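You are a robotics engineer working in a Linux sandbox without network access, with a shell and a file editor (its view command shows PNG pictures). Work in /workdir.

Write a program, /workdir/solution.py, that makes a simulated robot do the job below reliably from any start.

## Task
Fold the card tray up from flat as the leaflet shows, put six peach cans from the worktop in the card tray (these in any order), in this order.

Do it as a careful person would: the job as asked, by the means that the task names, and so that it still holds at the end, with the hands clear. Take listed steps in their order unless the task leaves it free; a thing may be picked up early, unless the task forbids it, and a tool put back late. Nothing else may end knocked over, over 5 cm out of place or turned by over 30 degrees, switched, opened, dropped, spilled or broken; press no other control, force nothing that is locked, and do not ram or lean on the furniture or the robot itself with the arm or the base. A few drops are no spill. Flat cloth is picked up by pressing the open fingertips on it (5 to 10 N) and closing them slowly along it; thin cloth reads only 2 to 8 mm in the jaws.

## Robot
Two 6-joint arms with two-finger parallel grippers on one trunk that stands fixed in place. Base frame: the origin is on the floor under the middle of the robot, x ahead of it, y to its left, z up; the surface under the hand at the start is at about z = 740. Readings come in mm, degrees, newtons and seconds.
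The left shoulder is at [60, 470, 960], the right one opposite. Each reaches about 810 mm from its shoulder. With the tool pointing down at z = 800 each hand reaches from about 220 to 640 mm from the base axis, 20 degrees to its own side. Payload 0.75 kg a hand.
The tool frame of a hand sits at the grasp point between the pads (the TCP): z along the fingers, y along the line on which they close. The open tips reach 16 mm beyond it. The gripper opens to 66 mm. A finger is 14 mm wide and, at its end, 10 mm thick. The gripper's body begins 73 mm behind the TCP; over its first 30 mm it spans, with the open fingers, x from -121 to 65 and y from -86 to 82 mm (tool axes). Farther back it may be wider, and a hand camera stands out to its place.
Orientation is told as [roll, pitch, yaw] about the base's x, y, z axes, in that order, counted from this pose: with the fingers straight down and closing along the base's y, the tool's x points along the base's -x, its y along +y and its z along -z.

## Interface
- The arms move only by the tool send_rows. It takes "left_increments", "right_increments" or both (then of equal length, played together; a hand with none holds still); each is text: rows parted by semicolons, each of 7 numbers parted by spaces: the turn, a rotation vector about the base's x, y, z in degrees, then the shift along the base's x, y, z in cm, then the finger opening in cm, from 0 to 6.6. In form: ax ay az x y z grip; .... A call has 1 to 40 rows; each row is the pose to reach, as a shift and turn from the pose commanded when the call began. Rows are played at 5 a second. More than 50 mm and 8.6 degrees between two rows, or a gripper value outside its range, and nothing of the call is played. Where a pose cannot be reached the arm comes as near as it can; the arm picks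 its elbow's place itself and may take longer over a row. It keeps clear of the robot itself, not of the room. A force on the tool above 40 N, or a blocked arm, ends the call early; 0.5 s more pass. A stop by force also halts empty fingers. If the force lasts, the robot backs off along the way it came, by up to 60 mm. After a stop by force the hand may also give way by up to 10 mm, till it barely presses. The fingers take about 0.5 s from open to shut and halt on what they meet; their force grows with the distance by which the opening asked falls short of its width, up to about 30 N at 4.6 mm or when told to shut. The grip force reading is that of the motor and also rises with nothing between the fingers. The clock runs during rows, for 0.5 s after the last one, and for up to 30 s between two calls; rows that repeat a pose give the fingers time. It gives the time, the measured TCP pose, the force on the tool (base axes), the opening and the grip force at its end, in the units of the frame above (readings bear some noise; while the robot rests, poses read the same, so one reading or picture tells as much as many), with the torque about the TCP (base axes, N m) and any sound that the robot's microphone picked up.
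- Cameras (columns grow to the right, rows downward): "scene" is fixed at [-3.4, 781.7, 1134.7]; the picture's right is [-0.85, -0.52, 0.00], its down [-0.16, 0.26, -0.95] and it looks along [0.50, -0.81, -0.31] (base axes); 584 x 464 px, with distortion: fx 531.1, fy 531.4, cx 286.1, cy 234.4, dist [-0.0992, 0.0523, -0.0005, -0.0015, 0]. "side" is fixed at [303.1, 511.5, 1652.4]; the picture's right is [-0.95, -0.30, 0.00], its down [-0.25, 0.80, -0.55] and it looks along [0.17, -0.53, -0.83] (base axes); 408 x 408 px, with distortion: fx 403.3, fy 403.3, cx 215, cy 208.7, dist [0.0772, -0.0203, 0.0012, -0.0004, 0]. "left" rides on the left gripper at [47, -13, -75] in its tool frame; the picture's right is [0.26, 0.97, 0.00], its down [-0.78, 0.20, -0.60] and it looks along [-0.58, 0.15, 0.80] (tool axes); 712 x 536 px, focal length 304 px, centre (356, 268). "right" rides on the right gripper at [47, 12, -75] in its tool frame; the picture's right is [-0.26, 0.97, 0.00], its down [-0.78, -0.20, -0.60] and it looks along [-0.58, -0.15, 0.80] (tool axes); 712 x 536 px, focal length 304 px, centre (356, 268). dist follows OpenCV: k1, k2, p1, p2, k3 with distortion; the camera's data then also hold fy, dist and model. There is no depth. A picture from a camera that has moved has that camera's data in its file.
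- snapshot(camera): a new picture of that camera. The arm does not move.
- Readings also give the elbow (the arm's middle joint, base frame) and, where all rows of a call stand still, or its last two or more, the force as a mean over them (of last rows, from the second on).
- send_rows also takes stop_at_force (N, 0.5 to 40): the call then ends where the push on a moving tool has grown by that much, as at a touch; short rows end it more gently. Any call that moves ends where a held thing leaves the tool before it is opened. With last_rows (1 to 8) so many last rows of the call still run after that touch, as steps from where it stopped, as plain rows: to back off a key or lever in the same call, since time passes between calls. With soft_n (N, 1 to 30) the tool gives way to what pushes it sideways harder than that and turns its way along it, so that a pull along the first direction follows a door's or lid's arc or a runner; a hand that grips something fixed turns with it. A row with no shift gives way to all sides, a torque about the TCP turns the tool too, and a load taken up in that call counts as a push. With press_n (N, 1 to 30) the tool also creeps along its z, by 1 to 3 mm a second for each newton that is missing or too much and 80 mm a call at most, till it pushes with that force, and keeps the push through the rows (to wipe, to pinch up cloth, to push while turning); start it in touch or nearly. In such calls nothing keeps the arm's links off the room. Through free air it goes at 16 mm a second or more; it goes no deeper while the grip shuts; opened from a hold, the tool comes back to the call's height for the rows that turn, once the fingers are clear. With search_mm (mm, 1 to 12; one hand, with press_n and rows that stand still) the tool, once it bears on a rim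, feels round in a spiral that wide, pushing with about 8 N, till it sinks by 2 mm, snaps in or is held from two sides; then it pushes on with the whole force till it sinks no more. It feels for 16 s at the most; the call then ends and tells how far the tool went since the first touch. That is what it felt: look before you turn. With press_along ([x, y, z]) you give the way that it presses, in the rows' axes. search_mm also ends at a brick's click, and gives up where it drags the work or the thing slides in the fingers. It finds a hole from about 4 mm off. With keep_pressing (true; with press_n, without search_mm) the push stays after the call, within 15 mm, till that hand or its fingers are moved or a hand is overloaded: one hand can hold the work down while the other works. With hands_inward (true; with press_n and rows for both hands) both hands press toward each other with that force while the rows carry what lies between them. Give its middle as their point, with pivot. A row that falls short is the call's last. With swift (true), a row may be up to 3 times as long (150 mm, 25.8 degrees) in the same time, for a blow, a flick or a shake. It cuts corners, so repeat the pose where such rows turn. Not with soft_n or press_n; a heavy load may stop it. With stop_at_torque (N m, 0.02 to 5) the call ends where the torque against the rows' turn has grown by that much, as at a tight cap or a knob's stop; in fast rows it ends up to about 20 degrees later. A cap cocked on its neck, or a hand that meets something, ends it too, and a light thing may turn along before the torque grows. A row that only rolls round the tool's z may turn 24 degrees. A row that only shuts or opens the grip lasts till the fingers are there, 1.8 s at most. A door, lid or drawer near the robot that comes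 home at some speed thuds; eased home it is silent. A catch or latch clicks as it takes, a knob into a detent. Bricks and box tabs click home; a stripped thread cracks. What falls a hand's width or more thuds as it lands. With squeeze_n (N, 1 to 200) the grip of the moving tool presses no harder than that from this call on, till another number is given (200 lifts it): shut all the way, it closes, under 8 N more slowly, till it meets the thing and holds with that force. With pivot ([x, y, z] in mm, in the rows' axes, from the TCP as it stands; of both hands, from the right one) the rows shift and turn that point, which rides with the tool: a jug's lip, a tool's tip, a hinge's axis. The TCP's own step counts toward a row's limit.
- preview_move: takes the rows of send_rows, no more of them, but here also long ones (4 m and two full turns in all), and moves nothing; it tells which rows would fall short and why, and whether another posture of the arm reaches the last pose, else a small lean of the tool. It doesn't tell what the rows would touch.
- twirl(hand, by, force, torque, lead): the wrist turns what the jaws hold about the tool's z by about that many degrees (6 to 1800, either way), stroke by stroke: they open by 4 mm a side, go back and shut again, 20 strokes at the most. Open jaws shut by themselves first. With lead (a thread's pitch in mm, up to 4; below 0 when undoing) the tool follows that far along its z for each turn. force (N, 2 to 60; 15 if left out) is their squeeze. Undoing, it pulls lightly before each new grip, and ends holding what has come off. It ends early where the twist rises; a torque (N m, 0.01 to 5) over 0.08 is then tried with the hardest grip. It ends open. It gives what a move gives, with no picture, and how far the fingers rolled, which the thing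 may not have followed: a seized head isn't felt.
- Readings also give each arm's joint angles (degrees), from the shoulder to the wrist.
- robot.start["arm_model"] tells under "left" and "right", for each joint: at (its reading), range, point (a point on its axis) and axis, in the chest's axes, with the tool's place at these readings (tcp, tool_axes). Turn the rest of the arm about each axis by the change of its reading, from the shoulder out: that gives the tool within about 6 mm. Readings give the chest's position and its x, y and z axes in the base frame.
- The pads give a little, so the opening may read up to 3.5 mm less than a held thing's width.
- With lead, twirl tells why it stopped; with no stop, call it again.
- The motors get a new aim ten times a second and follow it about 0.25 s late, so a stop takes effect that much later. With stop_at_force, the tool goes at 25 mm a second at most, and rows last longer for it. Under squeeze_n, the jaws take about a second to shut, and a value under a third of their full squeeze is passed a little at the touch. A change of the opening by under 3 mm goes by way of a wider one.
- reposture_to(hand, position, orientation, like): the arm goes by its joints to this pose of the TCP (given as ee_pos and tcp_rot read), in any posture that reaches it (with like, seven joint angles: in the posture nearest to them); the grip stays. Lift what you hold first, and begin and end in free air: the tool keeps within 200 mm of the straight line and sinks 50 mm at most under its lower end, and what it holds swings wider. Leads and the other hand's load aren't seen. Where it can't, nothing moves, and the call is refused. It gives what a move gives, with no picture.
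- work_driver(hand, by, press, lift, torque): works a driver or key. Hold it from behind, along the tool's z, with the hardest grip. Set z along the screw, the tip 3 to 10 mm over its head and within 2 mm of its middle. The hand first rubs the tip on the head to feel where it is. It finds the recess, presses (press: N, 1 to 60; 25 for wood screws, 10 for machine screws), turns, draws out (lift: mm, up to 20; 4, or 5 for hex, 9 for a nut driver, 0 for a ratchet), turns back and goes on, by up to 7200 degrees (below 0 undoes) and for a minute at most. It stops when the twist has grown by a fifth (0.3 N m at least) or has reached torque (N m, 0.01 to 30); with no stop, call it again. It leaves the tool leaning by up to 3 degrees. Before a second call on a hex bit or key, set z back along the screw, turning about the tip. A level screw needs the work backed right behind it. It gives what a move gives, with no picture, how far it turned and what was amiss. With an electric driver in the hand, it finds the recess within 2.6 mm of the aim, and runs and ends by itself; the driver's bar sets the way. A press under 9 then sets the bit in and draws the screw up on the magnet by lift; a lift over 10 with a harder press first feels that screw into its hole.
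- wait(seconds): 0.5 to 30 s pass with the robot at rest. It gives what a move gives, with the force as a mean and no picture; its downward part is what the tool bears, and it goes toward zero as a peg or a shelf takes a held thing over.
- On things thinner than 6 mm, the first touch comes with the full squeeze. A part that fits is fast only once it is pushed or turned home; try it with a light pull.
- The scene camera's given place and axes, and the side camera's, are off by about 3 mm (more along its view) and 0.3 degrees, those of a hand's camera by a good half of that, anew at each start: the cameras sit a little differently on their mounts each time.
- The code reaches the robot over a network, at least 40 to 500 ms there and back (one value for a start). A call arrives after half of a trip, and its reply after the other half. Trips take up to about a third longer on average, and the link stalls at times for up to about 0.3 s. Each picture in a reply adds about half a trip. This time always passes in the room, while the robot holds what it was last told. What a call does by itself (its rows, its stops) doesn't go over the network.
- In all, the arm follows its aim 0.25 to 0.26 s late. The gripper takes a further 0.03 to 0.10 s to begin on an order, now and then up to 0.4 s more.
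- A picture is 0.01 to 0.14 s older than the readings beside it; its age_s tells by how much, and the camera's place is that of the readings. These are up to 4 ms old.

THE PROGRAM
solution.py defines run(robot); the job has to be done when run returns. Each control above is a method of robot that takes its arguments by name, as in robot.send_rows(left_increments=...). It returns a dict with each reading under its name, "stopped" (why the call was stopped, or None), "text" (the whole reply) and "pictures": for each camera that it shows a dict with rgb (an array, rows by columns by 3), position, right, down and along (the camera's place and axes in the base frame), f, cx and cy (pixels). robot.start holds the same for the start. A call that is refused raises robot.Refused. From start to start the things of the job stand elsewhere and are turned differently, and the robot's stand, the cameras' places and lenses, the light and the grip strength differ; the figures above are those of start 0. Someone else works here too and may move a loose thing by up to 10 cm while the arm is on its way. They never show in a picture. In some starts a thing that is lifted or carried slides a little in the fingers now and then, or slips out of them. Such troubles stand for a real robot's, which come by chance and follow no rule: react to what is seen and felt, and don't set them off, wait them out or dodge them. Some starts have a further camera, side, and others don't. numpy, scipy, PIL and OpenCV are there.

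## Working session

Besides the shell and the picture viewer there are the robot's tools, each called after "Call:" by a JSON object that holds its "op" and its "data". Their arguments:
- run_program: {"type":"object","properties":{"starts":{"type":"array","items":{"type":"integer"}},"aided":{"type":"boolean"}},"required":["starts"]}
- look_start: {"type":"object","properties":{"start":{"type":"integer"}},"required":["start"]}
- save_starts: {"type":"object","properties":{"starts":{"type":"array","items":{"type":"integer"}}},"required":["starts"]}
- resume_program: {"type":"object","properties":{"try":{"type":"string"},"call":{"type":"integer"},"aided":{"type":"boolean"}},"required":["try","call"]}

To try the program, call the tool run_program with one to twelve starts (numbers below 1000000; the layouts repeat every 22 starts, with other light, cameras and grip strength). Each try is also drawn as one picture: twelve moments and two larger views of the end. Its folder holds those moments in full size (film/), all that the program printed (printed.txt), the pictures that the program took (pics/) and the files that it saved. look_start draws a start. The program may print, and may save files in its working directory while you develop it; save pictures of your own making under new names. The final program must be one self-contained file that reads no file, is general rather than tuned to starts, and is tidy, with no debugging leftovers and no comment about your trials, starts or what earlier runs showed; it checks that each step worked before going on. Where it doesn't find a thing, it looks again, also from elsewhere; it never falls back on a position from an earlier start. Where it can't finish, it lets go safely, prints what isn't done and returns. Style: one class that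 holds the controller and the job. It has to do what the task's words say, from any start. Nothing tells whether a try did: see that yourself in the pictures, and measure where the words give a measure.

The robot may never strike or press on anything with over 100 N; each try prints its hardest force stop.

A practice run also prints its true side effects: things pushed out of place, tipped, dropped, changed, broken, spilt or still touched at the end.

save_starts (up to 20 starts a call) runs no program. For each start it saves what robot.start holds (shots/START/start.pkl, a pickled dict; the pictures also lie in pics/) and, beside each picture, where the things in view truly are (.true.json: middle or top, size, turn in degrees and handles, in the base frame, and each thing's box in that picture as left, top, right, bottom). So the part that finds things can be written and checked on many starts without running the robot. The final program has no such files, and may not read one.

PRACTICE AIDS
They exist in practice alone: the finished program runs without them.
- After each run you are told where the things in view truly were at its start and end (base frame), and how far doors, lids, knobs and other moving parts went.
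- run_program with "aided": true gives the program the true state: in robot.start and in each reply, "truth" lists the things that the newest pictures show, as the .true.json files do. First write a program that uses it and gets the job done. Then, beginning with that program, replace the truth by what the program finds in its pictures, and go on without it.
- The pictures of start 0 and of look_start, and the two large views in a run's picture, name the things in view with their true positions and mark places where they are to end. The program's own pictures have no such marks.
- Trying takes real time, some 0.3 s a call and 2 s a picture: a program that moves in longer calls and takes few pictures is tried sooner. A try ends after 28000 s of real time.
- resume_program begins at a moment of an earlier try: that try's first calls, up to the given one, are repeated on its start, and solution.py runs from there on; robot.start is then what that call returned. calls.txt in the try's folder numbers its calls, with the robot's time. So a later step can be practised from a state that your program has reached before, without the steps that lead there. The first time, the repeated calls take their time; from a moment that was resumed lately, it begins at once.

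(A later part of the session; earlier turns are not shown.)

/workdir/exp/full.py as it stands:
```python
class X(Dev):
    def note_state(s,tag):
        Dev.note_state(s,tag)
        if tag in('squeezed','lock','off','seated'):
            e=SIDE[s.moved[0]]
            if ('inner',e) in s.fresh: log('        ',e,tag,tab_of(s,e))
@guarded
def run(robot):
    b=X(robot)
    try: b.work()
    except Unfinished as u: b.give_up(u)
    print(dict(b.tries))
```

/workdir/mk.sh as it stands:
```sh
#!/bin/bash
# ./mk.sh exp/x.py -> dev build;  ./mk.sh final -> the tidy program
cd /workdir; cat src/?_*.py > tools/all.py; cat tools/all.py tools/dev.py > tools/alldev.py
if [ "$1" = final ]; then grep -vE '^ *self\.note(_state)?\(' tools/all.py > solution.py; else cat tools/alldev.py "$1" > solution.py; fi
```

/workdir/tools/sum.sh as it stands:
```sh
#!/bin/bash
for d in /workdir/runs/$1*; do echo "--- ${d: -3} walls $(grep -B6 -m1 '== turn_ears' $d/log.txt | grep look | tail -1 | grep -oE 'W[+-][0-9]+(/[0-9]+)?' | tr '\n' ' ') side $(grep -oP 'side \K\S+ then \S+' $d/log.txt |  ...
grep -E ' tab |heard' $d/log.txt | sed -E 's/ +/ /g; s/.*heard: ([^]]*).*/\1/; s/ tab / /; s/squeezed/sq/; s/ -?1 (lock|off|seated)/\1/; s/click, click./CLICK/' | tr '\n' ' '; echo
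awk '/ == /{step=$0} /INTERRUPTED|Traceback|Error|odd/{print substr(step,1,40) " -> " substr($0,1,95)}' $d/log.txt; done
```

```bash
cd /workdir; ./mk.sh exp/full.py; du -sh runs; df -h . | tail -1
```

```text
7.9G	runs
/dev/vda        252G  9.5G   72G  12% /
```

Call:
{"op": "run_program", "data": {"starts": [143,144,145,146,147,148,149,150], "aided": true}}

```text
start 143: the program ran to its end; ended at 1354 s after 586 calls; force stops 0; side effects: none; picture: runs/068_start143/film.png
truly, at the start (base frame, mm): card tray middle [497.0, -76.0, 741.0], turned -60.0 degrees; peach can middle [597.0, -377.0, 785.0], turned -137.0 degrees; card tray inside top [501.0, -74.0, 743.0], turned -60.0 degrees; peach can middle [355.0, 253.0, 785.0], turned -133.0 degrees; peach can middle [445.0, 241.0, 785.0], turned -98.0 degrees; peach can middle [664.0, 193.0, 785.0], turned -32.0 degrees; peach can middle [369.0, -304.0, 785.0], turned -119.0 degrees; peach can middle [457.0, -345.0, 785.0], turned -63.0 degrees; card tray front wall middle [408.0, -127.0, 741.0], turned to 0.0 degrees (shut 90.0, open 0.0); card tray right front ear middle [480.0, -251.0, 741.0], turned to 0.0 degrees (shut 90.0, open 0.0); card tray left front ear middle [337.0, -1.0, 741.0], turned to 0.0 degrees (shut 90.0, open 0.0); card tray right outer wall middle [566.0, -197.0, 741.0], turned to 0.0 degrees (shut 90.0, open 0.0); card tray right wall top middle [581.0, -223.0, 741.0], turned to 0.0 degrees (shut 90.0, open 0.0); card tray right inner wall middle [596.0, -249.0, 741.0], turned to 0.0 degrees (shut 90.0, open 0.0); card tray left outer wall middle [428.0, 46.0, 741.0], turned to 0.0 degrees (shut 90.0, open 0.0); card tray left inner wall middle [399.0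, 98.0, 741.0], turned to 0.0 degrees (shut 90.0, open 0.0)
truly, at the end (base frame, mm): card tray middle [395.0, -79.0, 741.0], turned -91.0 degrees; peach can middle [435.0, -79.0, 788.0], turned 135.0 degrees; peach can middle [359.0, -77.0, 788.0], turned -108.0 degrees; peach can middle [431.0, -15.0, 788.0], turned -51.0 degrees; peach can middle [430.0, -145.0, 788.0], turned -25.0 degrees; peach can middle [356.0, -145.0, 788.0], turned -99.0 degrees; peach can middle [358.0, -13.0, 788.0], turned -56.0 degrees; card tray right wall top middle [393.0, -189.0, 795.0], turned to 89.2 degrees (shut 90.0, open 0.0); card tray left wall top middle [396.0, 32.0, 795.0], turned to 89.0 degrees (shut 90.0, open 0.0); card tray right outer wall middle [393.0, -192.0, 768.0], turned to 89.5 degrees (shut 90.0, open 0.0); card tray left outer wall middle [396.0, 35.0, 768.0], turned to 89.5 degrees (shut 90.0, open 0.0); card tray right inner wall middle [393.0, -185.0, 769.0], turned to 90.1 degrees (shut 90.0, open 0.0); tank lid middle [403.0, -624.0, 760.0], turned -90.0 degrees; ice tube middle [523.0, -620.0, 799.0], turned -75.0 degrees
truly, parts that move: card tray front wall turns from 90 (shut) to 0 (open) degrees: 0 at the start, 0 to 149 on the way, 90.4 at the end; card tray right front ear turns from 90 (shut) to 0 (open) degrees: 0 at the start, -37.8 to 148.8 on the way, 89.6 at the end; card tray left front ear turns from 90 (shut) to 0 (open) degrees: 0 at the start, -37.8 to 148.4 on the way, 89.6 at the end; card tray right outer wall turns from 90 (shut) to 0 (open) degrees: 0 at the start, -0.2 to 90.5 on the way, 89.5 at the end; card tray right wall top turns from 90 (shut) to 0 (open) degrees: 0 at the start, 0 to 98.3 on the way, 89.2 at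 the end; card tray right inner wall turns from 90 (shut) to 0 (open) degrees: 0 at the start, 0 to 110.1 on the way, 90.1 at the end; card tray left outer wall turns from 90 (shut) to 0 (open) degrees: 0 at the start, -0.2 to 90.5 on the way, 89.5 at the end; card tray left inner wall turns from 90 (shut) to 0 (open) degrees: 0 at the start, -0.1 to 109.8 on the way, 90.3 at the end
{'drag_flat': 1, 'crack_wall': 4, 'raise_wall': 2, 'turn_ears': 2, 'drag_by_wall': 2, 'crack_end': 2, 'raise_end': 2, 'roll_end': 2, 'seat_end': 2, 'pack_can': 6}

start 144: the program ran to its end; ended at 1211 s after 604 calls; force stops 0; side effects: none; picture: runs/068_start144/film.png
truly, at the start (base frame, mm): card tray middle [477.0, -9.0, 741.0], turned 107.0 degrees; peach can middle [683.0, 315.0, 785.0], turned -39.0 degrees; card tray inside top [473.0, -10.0, 743.0], turned 107.0 degrees; peach can middle [418.0, 288.0, 785.0], turned -147.0 degrees; peach can middle [421.0, -342.0, 785.0], turned -134.0 degrees; peach can middle [653.0, -303.0, 785.0], turned -148.0 degrees; peach can middle [508.0, 271.0, 785.0], turned -84.0 degrees; peach can middle [510.0, -297.0, 785.0], turned -67.0 degrees; card tray right inner wall middle [419.0, 182.0, 741.0], turned to 0.0 degrees (shut 90.0, open 0.0); card tray right wall top middle [427.0, 154.0, 741.0], turned to 0.0 degrees (shut 90.0, open 0.0); card tray right outer wall middle [436.0, 125.0, 741.0], turned to 0.0 degrees (shut 90.0, open 0.0); card tray right front ear middle [532.0, 159.0, 741.0], turned to 0.0 degrees (shut 90.0, open 0.0); card tray right back ear middle [338.0, 99.0, 741.0], turned to 0.0 degrees (shut 90.0, open 0.0); card tray left back ear middle [422.0, -176.0, 741.0], turned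 to 0.0 degrees (shut 90.0, open 0.0); card tray back wall middle [379.0, -39.0, 741.0], turned to 0.0 degrees (shut 90.0, open 0.0); card tray front wall middle [576.0, 22.0, 741.0], turned to 0.0 degrees (shut 90.0, open 0.0)
truly, at the end (base frame, mm): card tray middle [434.0, -58.0, 741.0], turned 94.0 degrees; peach can middle [470.0, -54.0, 788.0], turned 116.0 degrees; peach can middle [397.0, -59.0, 788.0], turned -109.0 degrees; peach can middle [474.0, -119.0, 788.0], turned -22.0 degrees; peach can middle [466.0, 8.0, 788.0], turned -62.0 degrees; peach can middle [401.0, -126.0, 788.0], turned -111.0 degrees; peach can middle [392.0, 3.0, 788.0], turned -76.0 degrees; card tray right wall top middle [425.0, 52.0, 795.0], turned to 88.4 degrees (shut 90.0, open 0.0); card tray left wall top middle [442.0, -167.0, 795.0], turned to 88.9 degrees (shut 90.0, open 0.0); card tray right outer wall middle [425.0, 56.0, 768.0], turned to 89.5 degrees (shut 90.0, open 0.0); card tray right inner wall middle [426.0, 49.0, 769.0], turned to 90.9 degrees (shut 90.0, open 0.0); card tray left outer wall middle [443.0, -171.0, 768.0], turned to 89.5 degrees (shut 90.0, open 0.0); card tray left inner wall middle [442.0, -164.0, 769.0], turned to 90.3 degrees (shut 90.0, open 0.0); tank lid middle [453.0, -574.0, 760.0], turned -90.0 degrees; ice tube middle [573.0, -570.0, 799.0], turned -75.0 degrees
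truly, parts that move: card tray right inner wall turns from 90 (shut) to 0 (open) degrees: 0 at the start, -0.1 to 109.3 on the way, 90.9 at the end; card tray right wall top turns from 90 (shut) to 0 (open) degrees: 0 at the start, 0 to 98.7 on the way, 88.4 at the end; card tray right outer wall turns from 90 (shut) to 0 (open) degrees: 0 at the start, -0.2 to 90.5 on the way, 89.5 at the end; card tray right front ear turns from 90 (shut) to 0 (open) degrees: 0 at the start, -14.9 to 146.5 on the way, 89.6 at the end; card tray right back ear turns from 90 (shut) to 0 (open) degrees: 0 at the start, -29.1 to 147.1 on the way, 89.6 at the end; card tray left back ear turns from 90 (shut) to 0 (open) degrees: 0 at the start, -29.1 to 151.9 on the way, 89.6 at the end; card tray back wall turns from 90 (shut) to 0 (open) degrees: 0 at the start, 0 to 147.1 on the way, 89.8 at the end; card tray front wall turns from 90 (shut) to 0 (open) degrees: 0 at the start, 0 to 147.5 on the way, 86.6 at the end
{'drag_flat': 1, 'crack_wall': 4, 'raise_wall': 2, 'drag_by_wall': 2, 'turn_ears': 2, 'crack_end': 2, 'raise_end': 2, 'roll_end': 2, 'seat_end': 2, 'pack_can': 7, 'recover': 1}

start 145: the program ran to its end; ended at 1177 s after 578 calls; force stops 1, the hardest at 40 N; side effects: none; picture: runs/068_start145/film.png
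truly, at the start (base frame, mm): card tray middle [440.0, -53.0, 741.0], turned -108.0 degrees; peach can middle [329.0, 338.0, 785.0], turned -143.0 degrees; card tray inside top [444.0, -54.0, 743.0], turned -108.0 degrees; peach can middle [410.0, 297.0, 785.0], turned -90.0 degrees; peach can middle [408.0, -346.0, 785.0], turned -60.0 degrees; peach can middle [306.0, -328.0, 785.0], turned -115.0 degrees; peach can middle [568.0, 239.0, 785.0], turned -45.0 degrees; peach can middle [508.0, -344.0, 785.0], turned -132.0 degrees; card tray right inner wall middle [378.0, -242.0, 741.0], turned to 0.0 degrees (shut 90.0, open 0.0); card tray right wall top middle [387.0, -214.0, 741.0], turned to 0.0 degrees (shut 90.0, open 0.0); card tray right outer wall middle [396.0, -186.0, 741.0], turned to 0.0 degrees (shut 90.0, open 0.0); card tray right front ear middle [298.0, -158.0, 741.0], turned to 0.0 degrees (shut 90.0, open 0.0); card tray front wall middle [342.0, -20.0, 741.0], turned to 0.0 degrees (shut 90.0, open 0.0); card tray left front ear middle [389.0, 116.0, 741.0], turned to 0.0 degrees (shut 90.0, open 0.0); card tray right back ear middle [492.0, -222.0, 741.0], turned to 0.0 degrees (shut 90.0, open 0.0); card tray left outer wall middle [484.0, 80.0, 741.0], turned to 0.0 degrees (shut 90.0, open 0.0)
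truly, at the end (base frame, mm): card tray middle [393.0, -1.0, 741.0], turned -90.0 degrees; peach can middle [432.0, 2.0, 788.0], turned -98.0 degrees; card tray inside top [397.0, -1.0, 743.0], turned -90.0 degrees; peach can middle [355.0, -2.0, 788.0], turned -158.0 degrees; peach can middle [430.0, -65.0, 788.0], turned -25.0 degrees; peach can middle [430.0, 62.0, 788.0], turned -120.0 degrees; peach can middle [357.0, -68.0, 788.0], turned -170.0 degrees; peach can middle [356.0, 64.0, 788.0], turned -69.0 degrees; card tray left wall top middle [393.0, 109.0, 795.0], turned to 88.3 degrees (shut 90.0, open 0.0); card tray right wall top middle [393.0, -112.0, 795.0], turned to 89.5 degrees (shut 90.0, open 0.0); card tray left outer wall middle [393.0, 112.0, 768.0], turned to 89.5 degrees (shut 90.0, open 0.0); card tray right outer wall middle [393.0, -115.0, 768.0], turned to 89.4 degrees (shut 90.0, open 0.0); card tray left inner wall middle [393.0, 105.0, 769.0], turned to 90.9 degrees (shut 90.0, open 0.0); card tray right inner wall middle [393.0, -108.0, 768.0], turned to 89.7 degrees (shut 90.0, open 0.0); card tray left back ear middle [437.0, 109.0, 769.0], turned to 89.6 degrees (shut 90.0, open 0.0); tank lid middle [353.0, -574.0, 760.0], turned -90.0 degrees
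truly, parts that move: card tray right inner wall turns from 90 (shut) to 0 (open) degrees: 0 at the start, 0 to 108.8 on the way, 89.7 at the end; card tray right wall top turns from 90 (shut) to 0 (open) degrees: 0 at the start, 0 to 98.1 on the way, 89.5 at the end; card tray right outer wall turns from 90 (shut) to 0 (open) degrees: 0 at the start, -0.2 to 90.5 on the way, 89.4 at the end; card tray right front ear turns from 90 (shut) to 0 (open) degrees: 0 at the start, -35 to 149.5 on the way, 89.6 at the end; card tray front wall turns from 90 (shut) to 0 (open) degrees: 0 at the start, 0 to 148.4 on the way, 89.7 at the end; card tray left front ear turns from 90 (shut) to 0 (open) degrees: 0 at the start, -35 to 147.5 on the way, 89.6 at the end; card tray right back ear turns from 90 (shut) to 0 (open) degrees: 0 at the start, -52.1 to 149.4 on the way, 89.6 at the end; card tray left outer wall turns from 90 (shut) to 0 (open) degrees: 0 at the start, -0.2 to 90.5 on the way, 89.5 at the end
{'drag_flat': 1, 'crack_wall': 4, 'raise_wall': 2, 'recover': 1, 'turn_ears': 2, 'crack_end': 2, 'raise_end': 2, 'roll_end': 2, 'seat_end': 2, 'drag_by_wall': 1, 'pack_can': 6}

start 146: the program ran to its end; ended at 1201 s after 566 calls; force stops 0; side effects: none; picture: runs/068_start146/film.png
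truly, at the start (base frame, mm): card tray middle [407.0, 50.0, 741.0], turned 86.0 degrees; peach can middle [609.0, 233.0, 785.0], turned -50.0 degrees; card tray inside top [403.0, 50.0, 743.0], turned 86.0 degrees; peach can middle [502.0, -295.0, 785.0], turned -132.0 degrees; peach can middle [319.0, -343.0, 785.0], turned -137.0 degrees; peach can middle [303.0, 275.0, 785.0], turned -138.0 degrees; peach can middle [403.0, 326.0, 785.0], turned -110.0 degrees; peach can middle [407.0, -306.0, 785.0], turned -93.0 degrees; card tray right outer wall middle [416.0, 189.0, 741.0], turned to 0.0 degrees (shut 90.0, open 0.0); card tray right wall top middle [418.0, 219.0, 741.0], turned to 0.0 degrees (shut 90.0, open 0.0); card tray right back ear middle [315.0, 200.0, 741.0], turned to 0.0 degrees (shut 90.0, open 0.0); card tray right inner wall middle [420.0, 249.0, 741.0], turned to 0.0 degrees (shut 90.0, open 0.0); card tray back wall middle [304.0, 56.0, 741.0], turned to 0.0 degrees (shut 90.0, open 0.0); card tray right front ear middle [518.0, 187.0, 741.0], turned to 0.0 degrees (shut 90.0, open 0.0); card tray left back ear middle [297.0, -88.0, 741.0], turned to 0.0 degrees (shut 90.0, open 0.0); card tray front wall middle [510.0, 43.0, 741.0], turned to 0.0 degrees (shut 90.0, open 0.0)
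truly, at the end (base frame, mm): card tray middle [391.0, -19.0, 741.0], turned 89.0 degrees; peach can middle [429.0, -17.0, 788.0], turned 139.0 degrees; peach can middle [356.0, -16.0, 788.0], turned -115.0 degrees; peach can middle [427.0, 50.0, 788.0], turned 136.0 degrees; peach can middle [426.0, -85.0, 788.0], turned -62.0 degrees; peach can middle [352.0, -86.0, 788.0], turned -106.0 degrees; peach can middle [356.0, 46.0, 788.0], turned -84.0 degrees; card tray left wall top middle [389.0, -130.0, 795.0], turned to 88.8 degrees (shut 90.0, open 0.0); card tray right wall top middle [392.0, 91.0, 795.0], turned to 88.3 degrees (shut 90.0, open 0.0); card tray left outer wall middle [389.0, -133.0, 768.0], turned to 89.4 degrees (shut 90.0, open 0.0); card tray right outer wall middle [393.0, 94.0, 768.0], turned to 89.4 degrees (shut 90.0, open 0.0); card tray left inner wall middle [389.0, -126.0, 769.0], turned to 90.4 degrees (shut 90.0, open 0.0); tank lid middle [353.0, -574.0, 760.0], turned -90.0 degrees; ice tube middle [473.0, -570.0, 799.0], turned -75.0 degrees
truly, parts that move: card tray right outer wall turns from 90 (shut) to 0 (open) degrees: 0 at the start, -0.2 to 90.5 on the way, 89.4 at the end; card tray right wall top turns from 90 (shut) to 0 (open) degrees: 0 at the start, 0 to 98.3 on the way, 88.3 at the end; card tray right back ear turns from 90 (shut) to 0 (open) degrees: 0 at the start, -38.9 to 147 on the way, 89.6 at the end; card tray right inner wall turns from 90 (shut) to 0 (open) degrees: 0 at the start, 0 to 109.7 on the way, 91 at the end; card tray back wall turns from 90 (shut) to 0 (open) degrees: 0 at the start, 0 to 149.3 on the way, 89.3 at the end; card tray right front ear turns from 90 (shut) to 0 (open) degrees: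 0 at the start, -29.4 to 146.2 on the way, 89.6 at the end; card tray left back ear turns from 90 (shut) to 0 (open) degrees: 0 at the start, -38.9 to 151.9 on the way, 89.6 at the end; card tray front wall turns from 90 (shut) to 0 (open) degrees: 0 at the start, 0 to 147.1 on the way, 86.1 at the end
{'drag_flat': 1, 'crack_wall': 4, 'raise_wall': 2, 'turn_ears': 2, 'crack_end': 2, 'raise_end': 2, 'roll_end': 2, 'seat_end': 2, 'drag_by_wall': 1, 'pack_can': 6}

start 147: the program ran to its end; ended at 1192 s after 555 calls; force stops 0; side effects: none; picture: runs/068_start147/film.png
truly, at the start (base frame, mm): card tray middle [426.0, -37.0, 741.0], turned -82.0 degrees; peach can middle [399.0, -359.0, 785.0], turned -63.0 degrees; card tray inside top [430.0, -37.0, 743.0], turned -82.0 degrees; peach can middle [310.0, -382.0, 785.0], turned -109.0 degrees; peach can middle [540.0, -335.0, 785.0], turned -132.0 degrees; peach can middle [402.0, 271.0, 785.0], turned -69.0 degrees; peach can middle [314.0, 264.0, 785.0], turned -133.0 degrees; peach can middle [579.0, 271.0, 785.0], turned -44.0 degrees; card tray left front ear middle [306.0, 92.0, 741.0], turned to 0.0 degrees (shut 90.0, open 0.0); card tray left outer wall middle [408.0, 102.0, 741.0], turned to 0.0 degrees (shut 90.0, open 0.0); card tray left wall top middle [404.0, 131.0, 741.0], turned to 0.0 degrees (shut 90.0, open 0.0); card tray left inner wall middle [400.0, 160.0, 741.0], turned to 0.0 degrees (shut 90.0, open 0.0); card tray front wall middle [324.0, -51.0, 741.0], turned to 0.0 degrees (shut 90.0, open 0.0); card tray left back ear middle [508.0, 119.0, 741.0], turned to 0.0 degrees (shut 90.0, open 0.0); card tray right front ear middle [344.0, -194.0, 741.0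], turned to 0.0 degrees (shut 90.0, open 0.0); card tray right wall top middle [449.0, -206.0, 741.0], turned to 0.0 degrees (shut 90.0, open 0.0)
truly, at the end (base frame, mm): card tray middle [392.0, -77.0, 741.0], turned -90.0 degrees; peach can middle [431.0, -76.0, 788.0], turned -80.0 degrees; peach can middle [356.0, -76.0, 788.0], turned 137.0 degrees; peach can middle [429.0, -143.0, 788.0], turned -25.0 degrees; peach can middle [428.0, -10.0, 788.0], turned -175.0 degrees; peach can middle [355.0, -144.0, 788.0], turned -99.0 degrees; peach can middle [354.0, -9.0, 788.0], turned -71.0 degrees; card tray right wall top middle [392.0, -187.0, 795.0], turned to 88.6 degrees (shut 90.0, open 0.0); card tray left wall top middle [392.0, 33.0, 795.0], turned to 88.6 degrees (shut 90.0, open 0.0); card tray right outer wall middle [392.0, -190.0, 768.0], turned to 89.4 degrees (shut 90.0, open 0.0); card tray left outer wall middle [392.0, 37.0, 768.0], turned to 89.4 degrees (shut 90.0, open 0.0); card tray right inner wall middle [392.0, -183.0, 769.0], turned to 90.6 degrees (shut 90.0, open 0.0); tank lid middle [353.0, -624.0, 760.0], turned -90.0 degrees; ice tube middle [473.0, -620.0, 799.0], turned -75.0 degrees
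truly, parts that move: card tray left front ear turns from 90 (shut) to 0 (open) degrees: 0 at the start, -36.5 to 148.8 on the way, 89.6 at the end; card tray left outer wall turns from 90 (shut) to 0 (open) degrees: 0 at the start, -0.1 to 90.5 on the way, 89.4 at the end; card tray left wall top turns from 90 (shut) to 0 (open) degrees: 0 at the start, -0.1 to 98.6 on the way, 88.6 at the end; card tray left inner wall turns from 90 (shut) to 0 (open) degrees: 0 at the start, -0.1 to 109.6 on the way, 90.7 at the end; card tray front wall turns from 90 (shut) to 0 (open) degrees: 0 at the start, 0 to 148.7 on the way, 89.1 at the end; card tray left back ear turns from 90 (shut) to 0 (open) degrees: 0 at the start, -0.6 to 148 on the way, 89.6 at the end; card tray right front ear turns from 90 (shut) to 0 (open) degrees: 0 at the start, -36.5 to 148.6 on the way, 89.6 at the end; card tray right wall top turns from 90 (shut) to 0 (open) degrees: 0 at the start, 0 to 98.2 on the way, 88.6 at the end
{'crack_wall': 4, 'raise_wall': 2, 'turn_ears': 2, 'crack_end': 2, 'raise_end': 2, 'roll_end': 2, 'seat_end': 2, 'drag_by_wall': 1, 'pack_can': 6}

start 148: the program ran to its end; ended at 1542 s after 773 calls; force stops 0; side effects: none; picture: runs/068_start148/film.png
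truly, at the start (base frame, mm): card tray middle [438.0, 41.0, 741.0], turned -132.0 degrees; peach can middle [272.0, 355.0, 785.0], turned -134.0 degrees; card tray inside top [441.0, 38.0, 743.0], turned -132.0 degrees; peach can middle [371.0, 298.0, 785.0], turned -67.0 degrees; peach can middle [267.0, -338.0, 785.0], turned -95.0 degrees; peach can middle [280.0, 269.0, 785.0], turned -87.0 degrees; peach can middle [342.0, -311.0, 785.0], turned -82.0 degrees; peach can middle [459.0, -322.0, 785.0], turned -113.0 degrees; card tray front wall middle [361.0, 110.0, 741.0], turned to 0.0 degrees (shut 90.0, open 0.0); card tray right front ear middle [266.0, 1.0, 741.0], turned to 0.0 degrees (shut 90.0, open 0.0); card tray left front ear middle [458.0, 216.0, 741.0], turned to 0.0 degrees (shut 90.0, open 0.0); card tray right inner wall middle [305.0, -108.0, 741.0], turned to 0.0 degrees (shut 90.0, open 0.0); card tray right outer wall middle [345.0, -64.0, 741.0], turned to 0.0 degrees (shut 90.0, open 0.0); card tray right wall top middle [325.0, -86.0, 741.0], turned to 0.0 degrees (shut 90.0, open 0.0); card tray left outer wall middle [531.0, 145.0, 741.0], turned to 0.0 degrees (shut 90.0, open 0.0); card tray right back ear middle [418.0, -135.0, 741.0], turned to 0.0 degrees (shut 90.0, open 0.0)
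truly, at the end (base frame, mm): card tray middle [432.0, 1.0, 741.0], turned -91.0 degrees; peach can middle [248.0, -291.0, 785.0], turned -99.0 degrees; card tray inside top [436.0, 1.0, 743.0], turned -91.0 degrees; peach can middle [371.0, 298.0, 785.0], turned -67.0 degrees; peach can middle [272.0, 355.0, 785.0], turned -134.0 degrees; peach can middle [280.0, 269.0, 785.0], turned -87.0 degrees; peach can middle [342.0, -311.0, 785.0], turned -82.0 degrees; peach can middle [459.0, -322.0, 785.0], turned -113.0 degrees; card tray right wall top middle [431.0, -109.0, 795.0], turned to 87.8 degrees (shut 90.0, open 0.0); card tray left wall top middle [433.0, 112.0, 795.0], turned to 88.6 degrees (shut 90.0, open 0.0); card tray right outer wall middle [431.0, -112.0, 768.0], turned to 89.5 degrees (shut 90.0, open 0.0); card tray right inner wall middle [431.0, -105.0, 769.0], turned to 91.5 degrees (shut 90.0, open 0.0); card tray left outer wall middle [433.0, 115.0, 768.0], turned to 89.4 degrees (shut 90.0, open 0.0); card tray left inner wall middle [433.0, 108.0, 769.0], turned to 90.6 degrees (shut 90.0, open 0.0); card tray right back ear middle [474.0, -109.0, 769.0], turned to 89.6 degrees (shut 90.0, open 0.0); card tray left back ear middle [476.0, 111.0, 769.0], turned to 89.6 degrees (shut 90.0, open 0.0)
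truly, parts that move: card tray front wall turns from 90 (shut) to 0 (open) degrees: 0 at the start, 0 to 150.7 on the way, 89.7 at the end; card tray right front ear turns from 90 (shut) to 0 (open) degrees: 0 at the start, -44.6 to 150 on the way, 89.6 at the end; card tray left front ear turns from 90 (shut) to 0 (open) degrees: 0 at the start, -44.6 to 146.9 on the way, 89.6 at the end; card tray right inner wall turns from 90 (shut) to 0 (open) degrees: 0 at the start, -0.2 to 109.5 on the way, 91.5 at the end; card tray right outer wall turns from 90 (shut) to 0 (open) degrees: 0 at the start, -0.2 to 90.5 on the way, 89.5 at the end; card tray right wall top turns from 90 (shut) to 0 (open) degrees: 0 at the start, 0 to 98.2 on the way, 87.8 at the end; card tray left outer wall turns from 90 (shut) to 0 (open) degrees: 0 at the start, -0.2 to 90.5 on the way, 89.4 at the end; card tray right back ear turns from 90 (shut) to 0 (open) degrees: 0 at the start, -13.1 to 148.5 on the way, 89.6 at the end
Not done (pack_can was tried 14 times: it does not take): the tray is folded, and 6 of the cans are not in it.
{'drag_flat': 1, 'crack_wall': 5, 'raise_wall': 2, 'turn_ears': 2, 'crack_end': 2, 'raise_end': 2, 'roll_end': 2, 'seat_end': 2, 'drag_by_wall': 1, 'pack_can': 15, 'recover': 14}

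start 149: the program ran to its end; ended at 1420 s after 637 calls; force stops 0; side effects: none; picture: runs/068_start149/film.png
truly, at the start (base frame, mm): card tray middle [414.0, 36.0, 741.0], turned -121.0 degrees; peach can middle [617.0, 225.0, 785.0], turned -81.0 degrees; card tray inside top [418.0, 34.0, 743.0], turned -121.0 degrees; peach can middle [309.0, -282.0, 785.0], turned -122.0 degrees; peach can middle [311.0, 295.0, 785.0], turned -130.0 degrees; peach can middle [405.0, -320.0, 785.0], turned -33.0 degrees; peach can middle [405.0, 309.0, 785.0], turned -80.0 degrees; peach can middle [490.0, -330.0, 785.0], turned -173.0 degrees; card tray right inner wall middle [311.0, -135.0, 741.0], turned to 0.0 degrees (shut 90.0, open 0.0); card tray right wall top middle [326.0, -110.0, 741.0], turned to 0.0 degrees (shut 90.0, open 0.0); card tray right outer wall middle [342.0, -84.0, 741.0], turned to 0.0 degrees (shut 90.0, open 0.0); card tray front wall middle [326.0, 89.0, 741.0], turned to 0.0 degrees (shut 90.0, open 0.0); card tray right back ear middle [427.0, -141.0, 741.0], turned to 0.0 degrees (shut 90.0, open 0.0); card tray left front ear middle [402.0, 212.0, 741.0], turned to 0.0 degrees (shut 90.0, open 0.0); card tray right front ear middle [252.0, -35.0, 741.0], turned to 0.0 degrees (shut 90.0, open 0.0); card tray left outer wall middle [487.0, 155.0, 741.0], turned to 0.0 degrees (shut 90.0, open 0.0)
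truly, at the end (base frame, mm): card tray middle [412.0, 12.0, 741.0], turned -90.0 degrees; peach can middle [617.0, 225.0, 785.0], turned -81.0 degrees; card tray inside top [416.0, 12.0, 743.0], turned -90.0 degrees; peach can middle [309.0, -282.0, 785.0], turned -122.0 degrees; peach can middle [311.0, 295.0, 785.0], turned -130.0 degrees; peach can middle [405.0, -320.0, 785.0], turned -33.0 degrees; peach can middle [405.0, 309.0, 785.0], turned -80.0 degrees; peach can middle [490.0, -330.0, 785.0], turned -173.0 degrees; card tray right inner wall middle [412.0, -110.0, 799.0], turned to 75.1 degrees (shut 90.0, open 0.0); card tray right wall top middle [412.0, -135.0, 787.0], turned to 33.3 degrees (shut 90.0, open 0.0); card tray left front ear middle [369.0, 126.0, 768.0], turned to 82.3 degrees (shut 90.0, open 0.0); card tray right front ear middle [369.0, -100.0, 768.0], turned to 87.5 degrees (shut 90.0, open 0.0); card tray right outer wall middle [412.0, -118.0, 762.0], turned to 51.9 degrees (shut 90.0, open 0.0); card tray left inner wall middle [412.0, 211.0, 744.0], turned to 0.9 degrees (shut 90.0, open 0.0); card tray left back ear middle [456.0, 126.0, 769.0], turned to 82.9 degrees (shut 90.0, open 0.0); card tray left wall top middle [412.0, 182.0, 742.0], turned to 0.9 degrees (shut 90.0, open 0.0)
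truly, parts that move: card tray right inner wall turns from 90 (shut) to 0 (open) degrees: 0 at the start, -0.1 to 130.6 on the way, 75.1 at the end; card tray right wall top turns from 90 (shut) to 0 (open) degrees: 0 at the start, 0 to 98.5 on the way, 33.3 at the end; card tray right outer wall turns from 90 (shut) to 0 (open) degrees: 0 at the start, -0.2 to 90.5 on the way, 51.9 at the end; card tray front wall turns from 90 (shut) to 0 (open) degrees: 0 at the start, 0 to 150.8 on the way, 87.5 at the end; card tray right back ear turns from 90 (shut) to 0 (open) degrees: 0 at the start, -26.1 to 150.2 on the way, 87.8 at the end; card tray left front ear turns from 90 (shut) to 0 (open) degrees: 0 at the start, -44.9 to 145.9 on the way, 82.3 at the end; card tray right front ear turns from 90 (shut) to 0 (open) degrees: 0 at the start, -44.9 to 149.4 on the way, 87.5 at the end; card tray left outer wall turns from 90 (shut) to 0 (open) degrees: 0 at the start, 0 to 7.2 on the way, 0.2 at the end
Not done (roll_end was tried 14 times: it does not take): the tray is not fully folded, and 6 of the cans are not in it.
{'drag_flat': 1, 'crack_wall': 4, 'raise_wall': 2, 'turn_ears': 2, 'crack_end': 1, 'drag_by_wall': 1, 'raise_end': 1, 'roll_end': 15, 'recover': 9}

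start 150: the program ran to its end; ended at 1259 s after 575 calls; force stops 0; side effects: none; picture: runs/068_start150/film.png
truly, at the start (base frame, mm): card tray middle [458.0, -38.0, 741.0], turned -78.0 degrees; peach can middle [467.0, 234.0, 785.0], turned -92.0 degrees; card tray inside top [461.0, -37.0, 743.0], turned -78.0 degrees; peach can middle [628.0, 229.0, 785.0], turned -80.0 degrees; peach can middle [460.0, -352.0, 785.0], turned -73.0 degrees; peach can middle [567.0, -364.0, 785.0], turned -126.0 degrees; peach can middle [376.0, 306.0, 785.0], turned -140.0 degrees; peach can middle [380.0, -357.0, 785.0], turned -98.0 degrees; card tray right front ear middle [388.0, -201.0, 741.0], turned to 0.0 degrees (shut 90.0, open 0.0); card tray right wall top middle [493.0, -204.0, 741.0], turned to 0.0 degrees (shut 90.0, open 0.0); card tray right outer wall middle [487.0, -175.0, 741.0], turned to 0.0 degrees (shut 90.0, open 0.0); card tray right inner wall middle [499.0, -233.0, 741.0], turned to 0.0 degrees (shut 90.0, open 0.0); card tray front wall middle [357.0, -60.0, 741.0], turned to 0.0 degrees (shut 90.0, open 0.0); card tray left front ear middle [328.0, 82.0, 741.0], turned to 0.0 degrees (shut 90.0, open 0.0); card tray left wall top middle [422.0, 128.0, 741.0], turned to 0.0 degrees (shut 90.0, open 0.0); card tray left outer wall middle [428.0, 99.0, 741.0], turned to 0.0 degrees (shut 90.0, open 0.0)
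truly, at the end (base frame, mm): card tray middle [392.0, -13.0, 741.0], turned -90.0 degrees; peach can middle [428.0, -11.0, 788.0], turned -81.0 degrees; card tray inside top [396.0, -13.0, 743.0], turned -90.0 degrees; peach can middle [355.0, -11.0, 788.0], turned -77.0 degrees; peach can middle [431.0, -75.0, 788.0], turned -32.0 degrees; peach can middle [428.0, 52.0, 788.0], turned -57.0 degrees; peach can middle [354.0, -78.0, 788.0], turned -89.0 degrees; peach can middle [354.0, 51.0, 788.0], turned -105.0 degrees; card tray right wall top middle [392.0, -123.0, 795.0], turned to 88.9 degrees (shut 90.0, open 0.0); card tray left wall top middle [391.0, 97.0, 795.0], turned to 88.8 degrees (shut 90.0, open 0.0); card tray left outer wall middle [391.0, 100.0, 768.0], turned to 89.5 degrees (shut 90.0, open 0.0); card tray right outer wall middle [392.0, -127.0, 768.0], turned to 89.5 degrees (shut 90.0, open 0.0); card tray left inner wall middle [391.0, 93.0, 769.0], turned to 90.4 degrees (shut 90.0, open 0.0); card tray left back ear middle [434.0, 97.0, 769.0], turned to 89.6 degrees (shut 90.0, open 0.0)
truly, parts that move: card tray right front ear turns from 90 (shut) to 0 (open) degrees: 0 at the start, -40.9 to 148.2 on the way, 89.6 at the end; card tray right wall top turns from 90 (shut) to 0 (open) degrees: 0 at the start, 0 to 98.8 on the way, 88.9 at the end; card tray right outer wall turns from 90 (shut) to 0 (open) degrees: 0 at the start, -0.2 to 90.5 on the way, 89.5 at the end; card tray right inner wall turns from 90 (shut) to 0 (open) degrees: 0 at the start, 0 to 108.9 on the way, 90.3 at the end; card tray front wall turns from 90 (shut) to 0 (open) degrees: 0 at the start, 0 to 149.8 on the way, 89.6 at the end; card tray left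 front ear turns from 90 (shut) to 0 (open) degrees: 0 at the start, -40.9 to 148.4 on the way, 89.6 at the end; card tray left wall top turns from 90 (shut) to 0 (open) degrees: 0 at the start, 0 to 98.4 on the way, 88.8 at the end; card tray left outer wall turns from 90 (shut) to 0 (open) degrees: 0 at the start, -0.2 to 90.5 on the way, 89.5 at the end
{'drag_flat': 1, 'crack_wall': 4, 'raise_wall': 2, 'turn_ears': 2, 'crack_end': 2, 'raise_end': 2, 'roll_end': 2, 'seat_end': 2, 'drag_by_wall': 1, 'pack_can': 6}
```

```bash
cd /workdir; for n in 144 145 148 149; do tools/sum.sh 068_start$n | cut -c1-330 | head -7; done; grep -E 'plan|lid ' runs/068_start148/log.txt | head -6
```

```text
--- 144 walls W+88 W-88/88  side -1.5,-2.6 0.1,-0.2 0.2,-0.4 0.3,0.7 1.9,1.7 -0.3,-0.2 
 -1 sq 0.5/-0.10 CLICK lock 0.4/1.01 off -0.7/0.98 seated -0.8/2.00  1 sq 0.5/-0.01 CLICK lock 0.4/1.04 off -0.7/1.00 seated -0.8/1.92 
458 == pack_can (array([507. , 270. , 73 -> 462 INTERRUPTED the can has moved
--- 145 walls W+91/91 W-89/88  side -0.9,0.9 1.0,0.3 0.9,1.7 0.0,-1.2 -1.2,-0.9 -0.7,-0.1 
 1 sq 0.5/-0.00 CLICK lock 0.5/1.04 off -0.7/0.99 seated -0.7/2.03  -1 sq 0.5/0.04 CLICK lock 0.5/1.03 off -0.7/0.98 seated -0.7/2.15 
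120 == crack_wall (-1,) -> 134 INTERRUPTED stopped in row 2 (left hand): the force on the tool passed its limit at 40 N (t
--- 148 walls W+88 W-90/90  side 
 -1 sq 0.5/-0.04 CLICK lock 0.5/1.04 off -0.7/0.96 seated -0.7/1.94  1 sq 0.5/0.03 CLICK lock 0.5/1.04 off -0.7/0.99 seated -0.8/1.96 
406 == pack_can (array([ 264. , -339. ,  -> 410 INTERRUPTED the can has moved
430 == pack_can (array([ 246. , -294. ,  -> 436 INTERRUPTED a pose was out of reach
456 == pack_can (array([ 246. , -294. ,  -> 462 INTERRUPTED a pose was out of reach
482 == pack_can (array([ 246. , -294. ,  -> 488 INTERRUPTED a pose was out of reach
508 == pack_can (array([ 246. , -294. ,  -> 514 INTERRUPTED a pose was out of reach
--- 149 walls W+91/90 W-90/90  side 
 -1 sq -30.9/-23.12 lock 0.4/-1.07  -1 sq 0.4/-1.04 lock 0.4/-0.89 off -11.1/-65.15  -1 sq 0.4/-1.29 lock 0.4/-0.90  -1 sq 0.3/-1.00 lock 0.3/-0.96 off -11.2/-64.97  -1 sq 0.3/-1.17 lock 0.5/-1.02  -1 sq 0.5/-1.06 lock 0.4/-0.87 off -11.1/-65.15  -1 sq 0.4/-1.25 lock 0.4/-1.04  -1 sq 0.4/-1.09 lock 0.4/-0.51 off -11.1/-65.06  -1
336 == roll_end (-1,) -> 347 INTERRUPTED stopped in row 4 (right hand): the held thing left the tool; the commanded pose
355 == roll_end (-1,) -> 368 INTERRUPTED stopped in row 4 (right hand): the held thing left the tool; the commanded pose
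376 == roll_end (-1,) -> 389 INTERRUPTED stopped in row 4 (right hand): the held thing left the tool; the commanded pose
397 == roll_end (-1,) -> 410 INTERRUPTED stopped in row 5 (right hand): the held thing left the tool; the commanded pose
455 == roll_end (-1,) -> 468 INTERRUPTED stopped in row 1 (right hand): the held thing left the tool; the commanded pose
406 plan right [ 264.  -339.   740.1] (37, 0) 13 -37 47 30
408 lid 0.81 [-6. 13.]
410 lid 0.19 [-9. 22.]
430 plan right [ 246.  -294.   740.1] (37, 0) 13 -37 47 30
432 lid 0.80 [-2.  1.]
434 lid 0.79 [0. 0.]
```

```bash
cd /workdir; ls; wc -l src/*.py; cat mk.sh
```

```text
exp
mk.sh
old
pics
runs
shots
solution.py
src
start0
tools
v
  391 src/a_head.py
  166 src/b_move.py
  315 src/c_see.py
  368 src/d_fold.py
  132 src/e_pack.py
  169 src/f_job.py
 1541 total
#!/bin/bash
# ./mk.sh exp/x.py -> dev build;  ./mk.sh final -> the tidy program
cd /workdir; cat src/?_*.py > tools/all.py; cat tools/all.py tools/dev.py > tools/alldev.py
if [ "$1" = final ]; then grep -vE '^ *self\.note(_state)?\(' tools/all.py > solution.py; else cat tools/alldev.py "$1" > solution.py; fi
```

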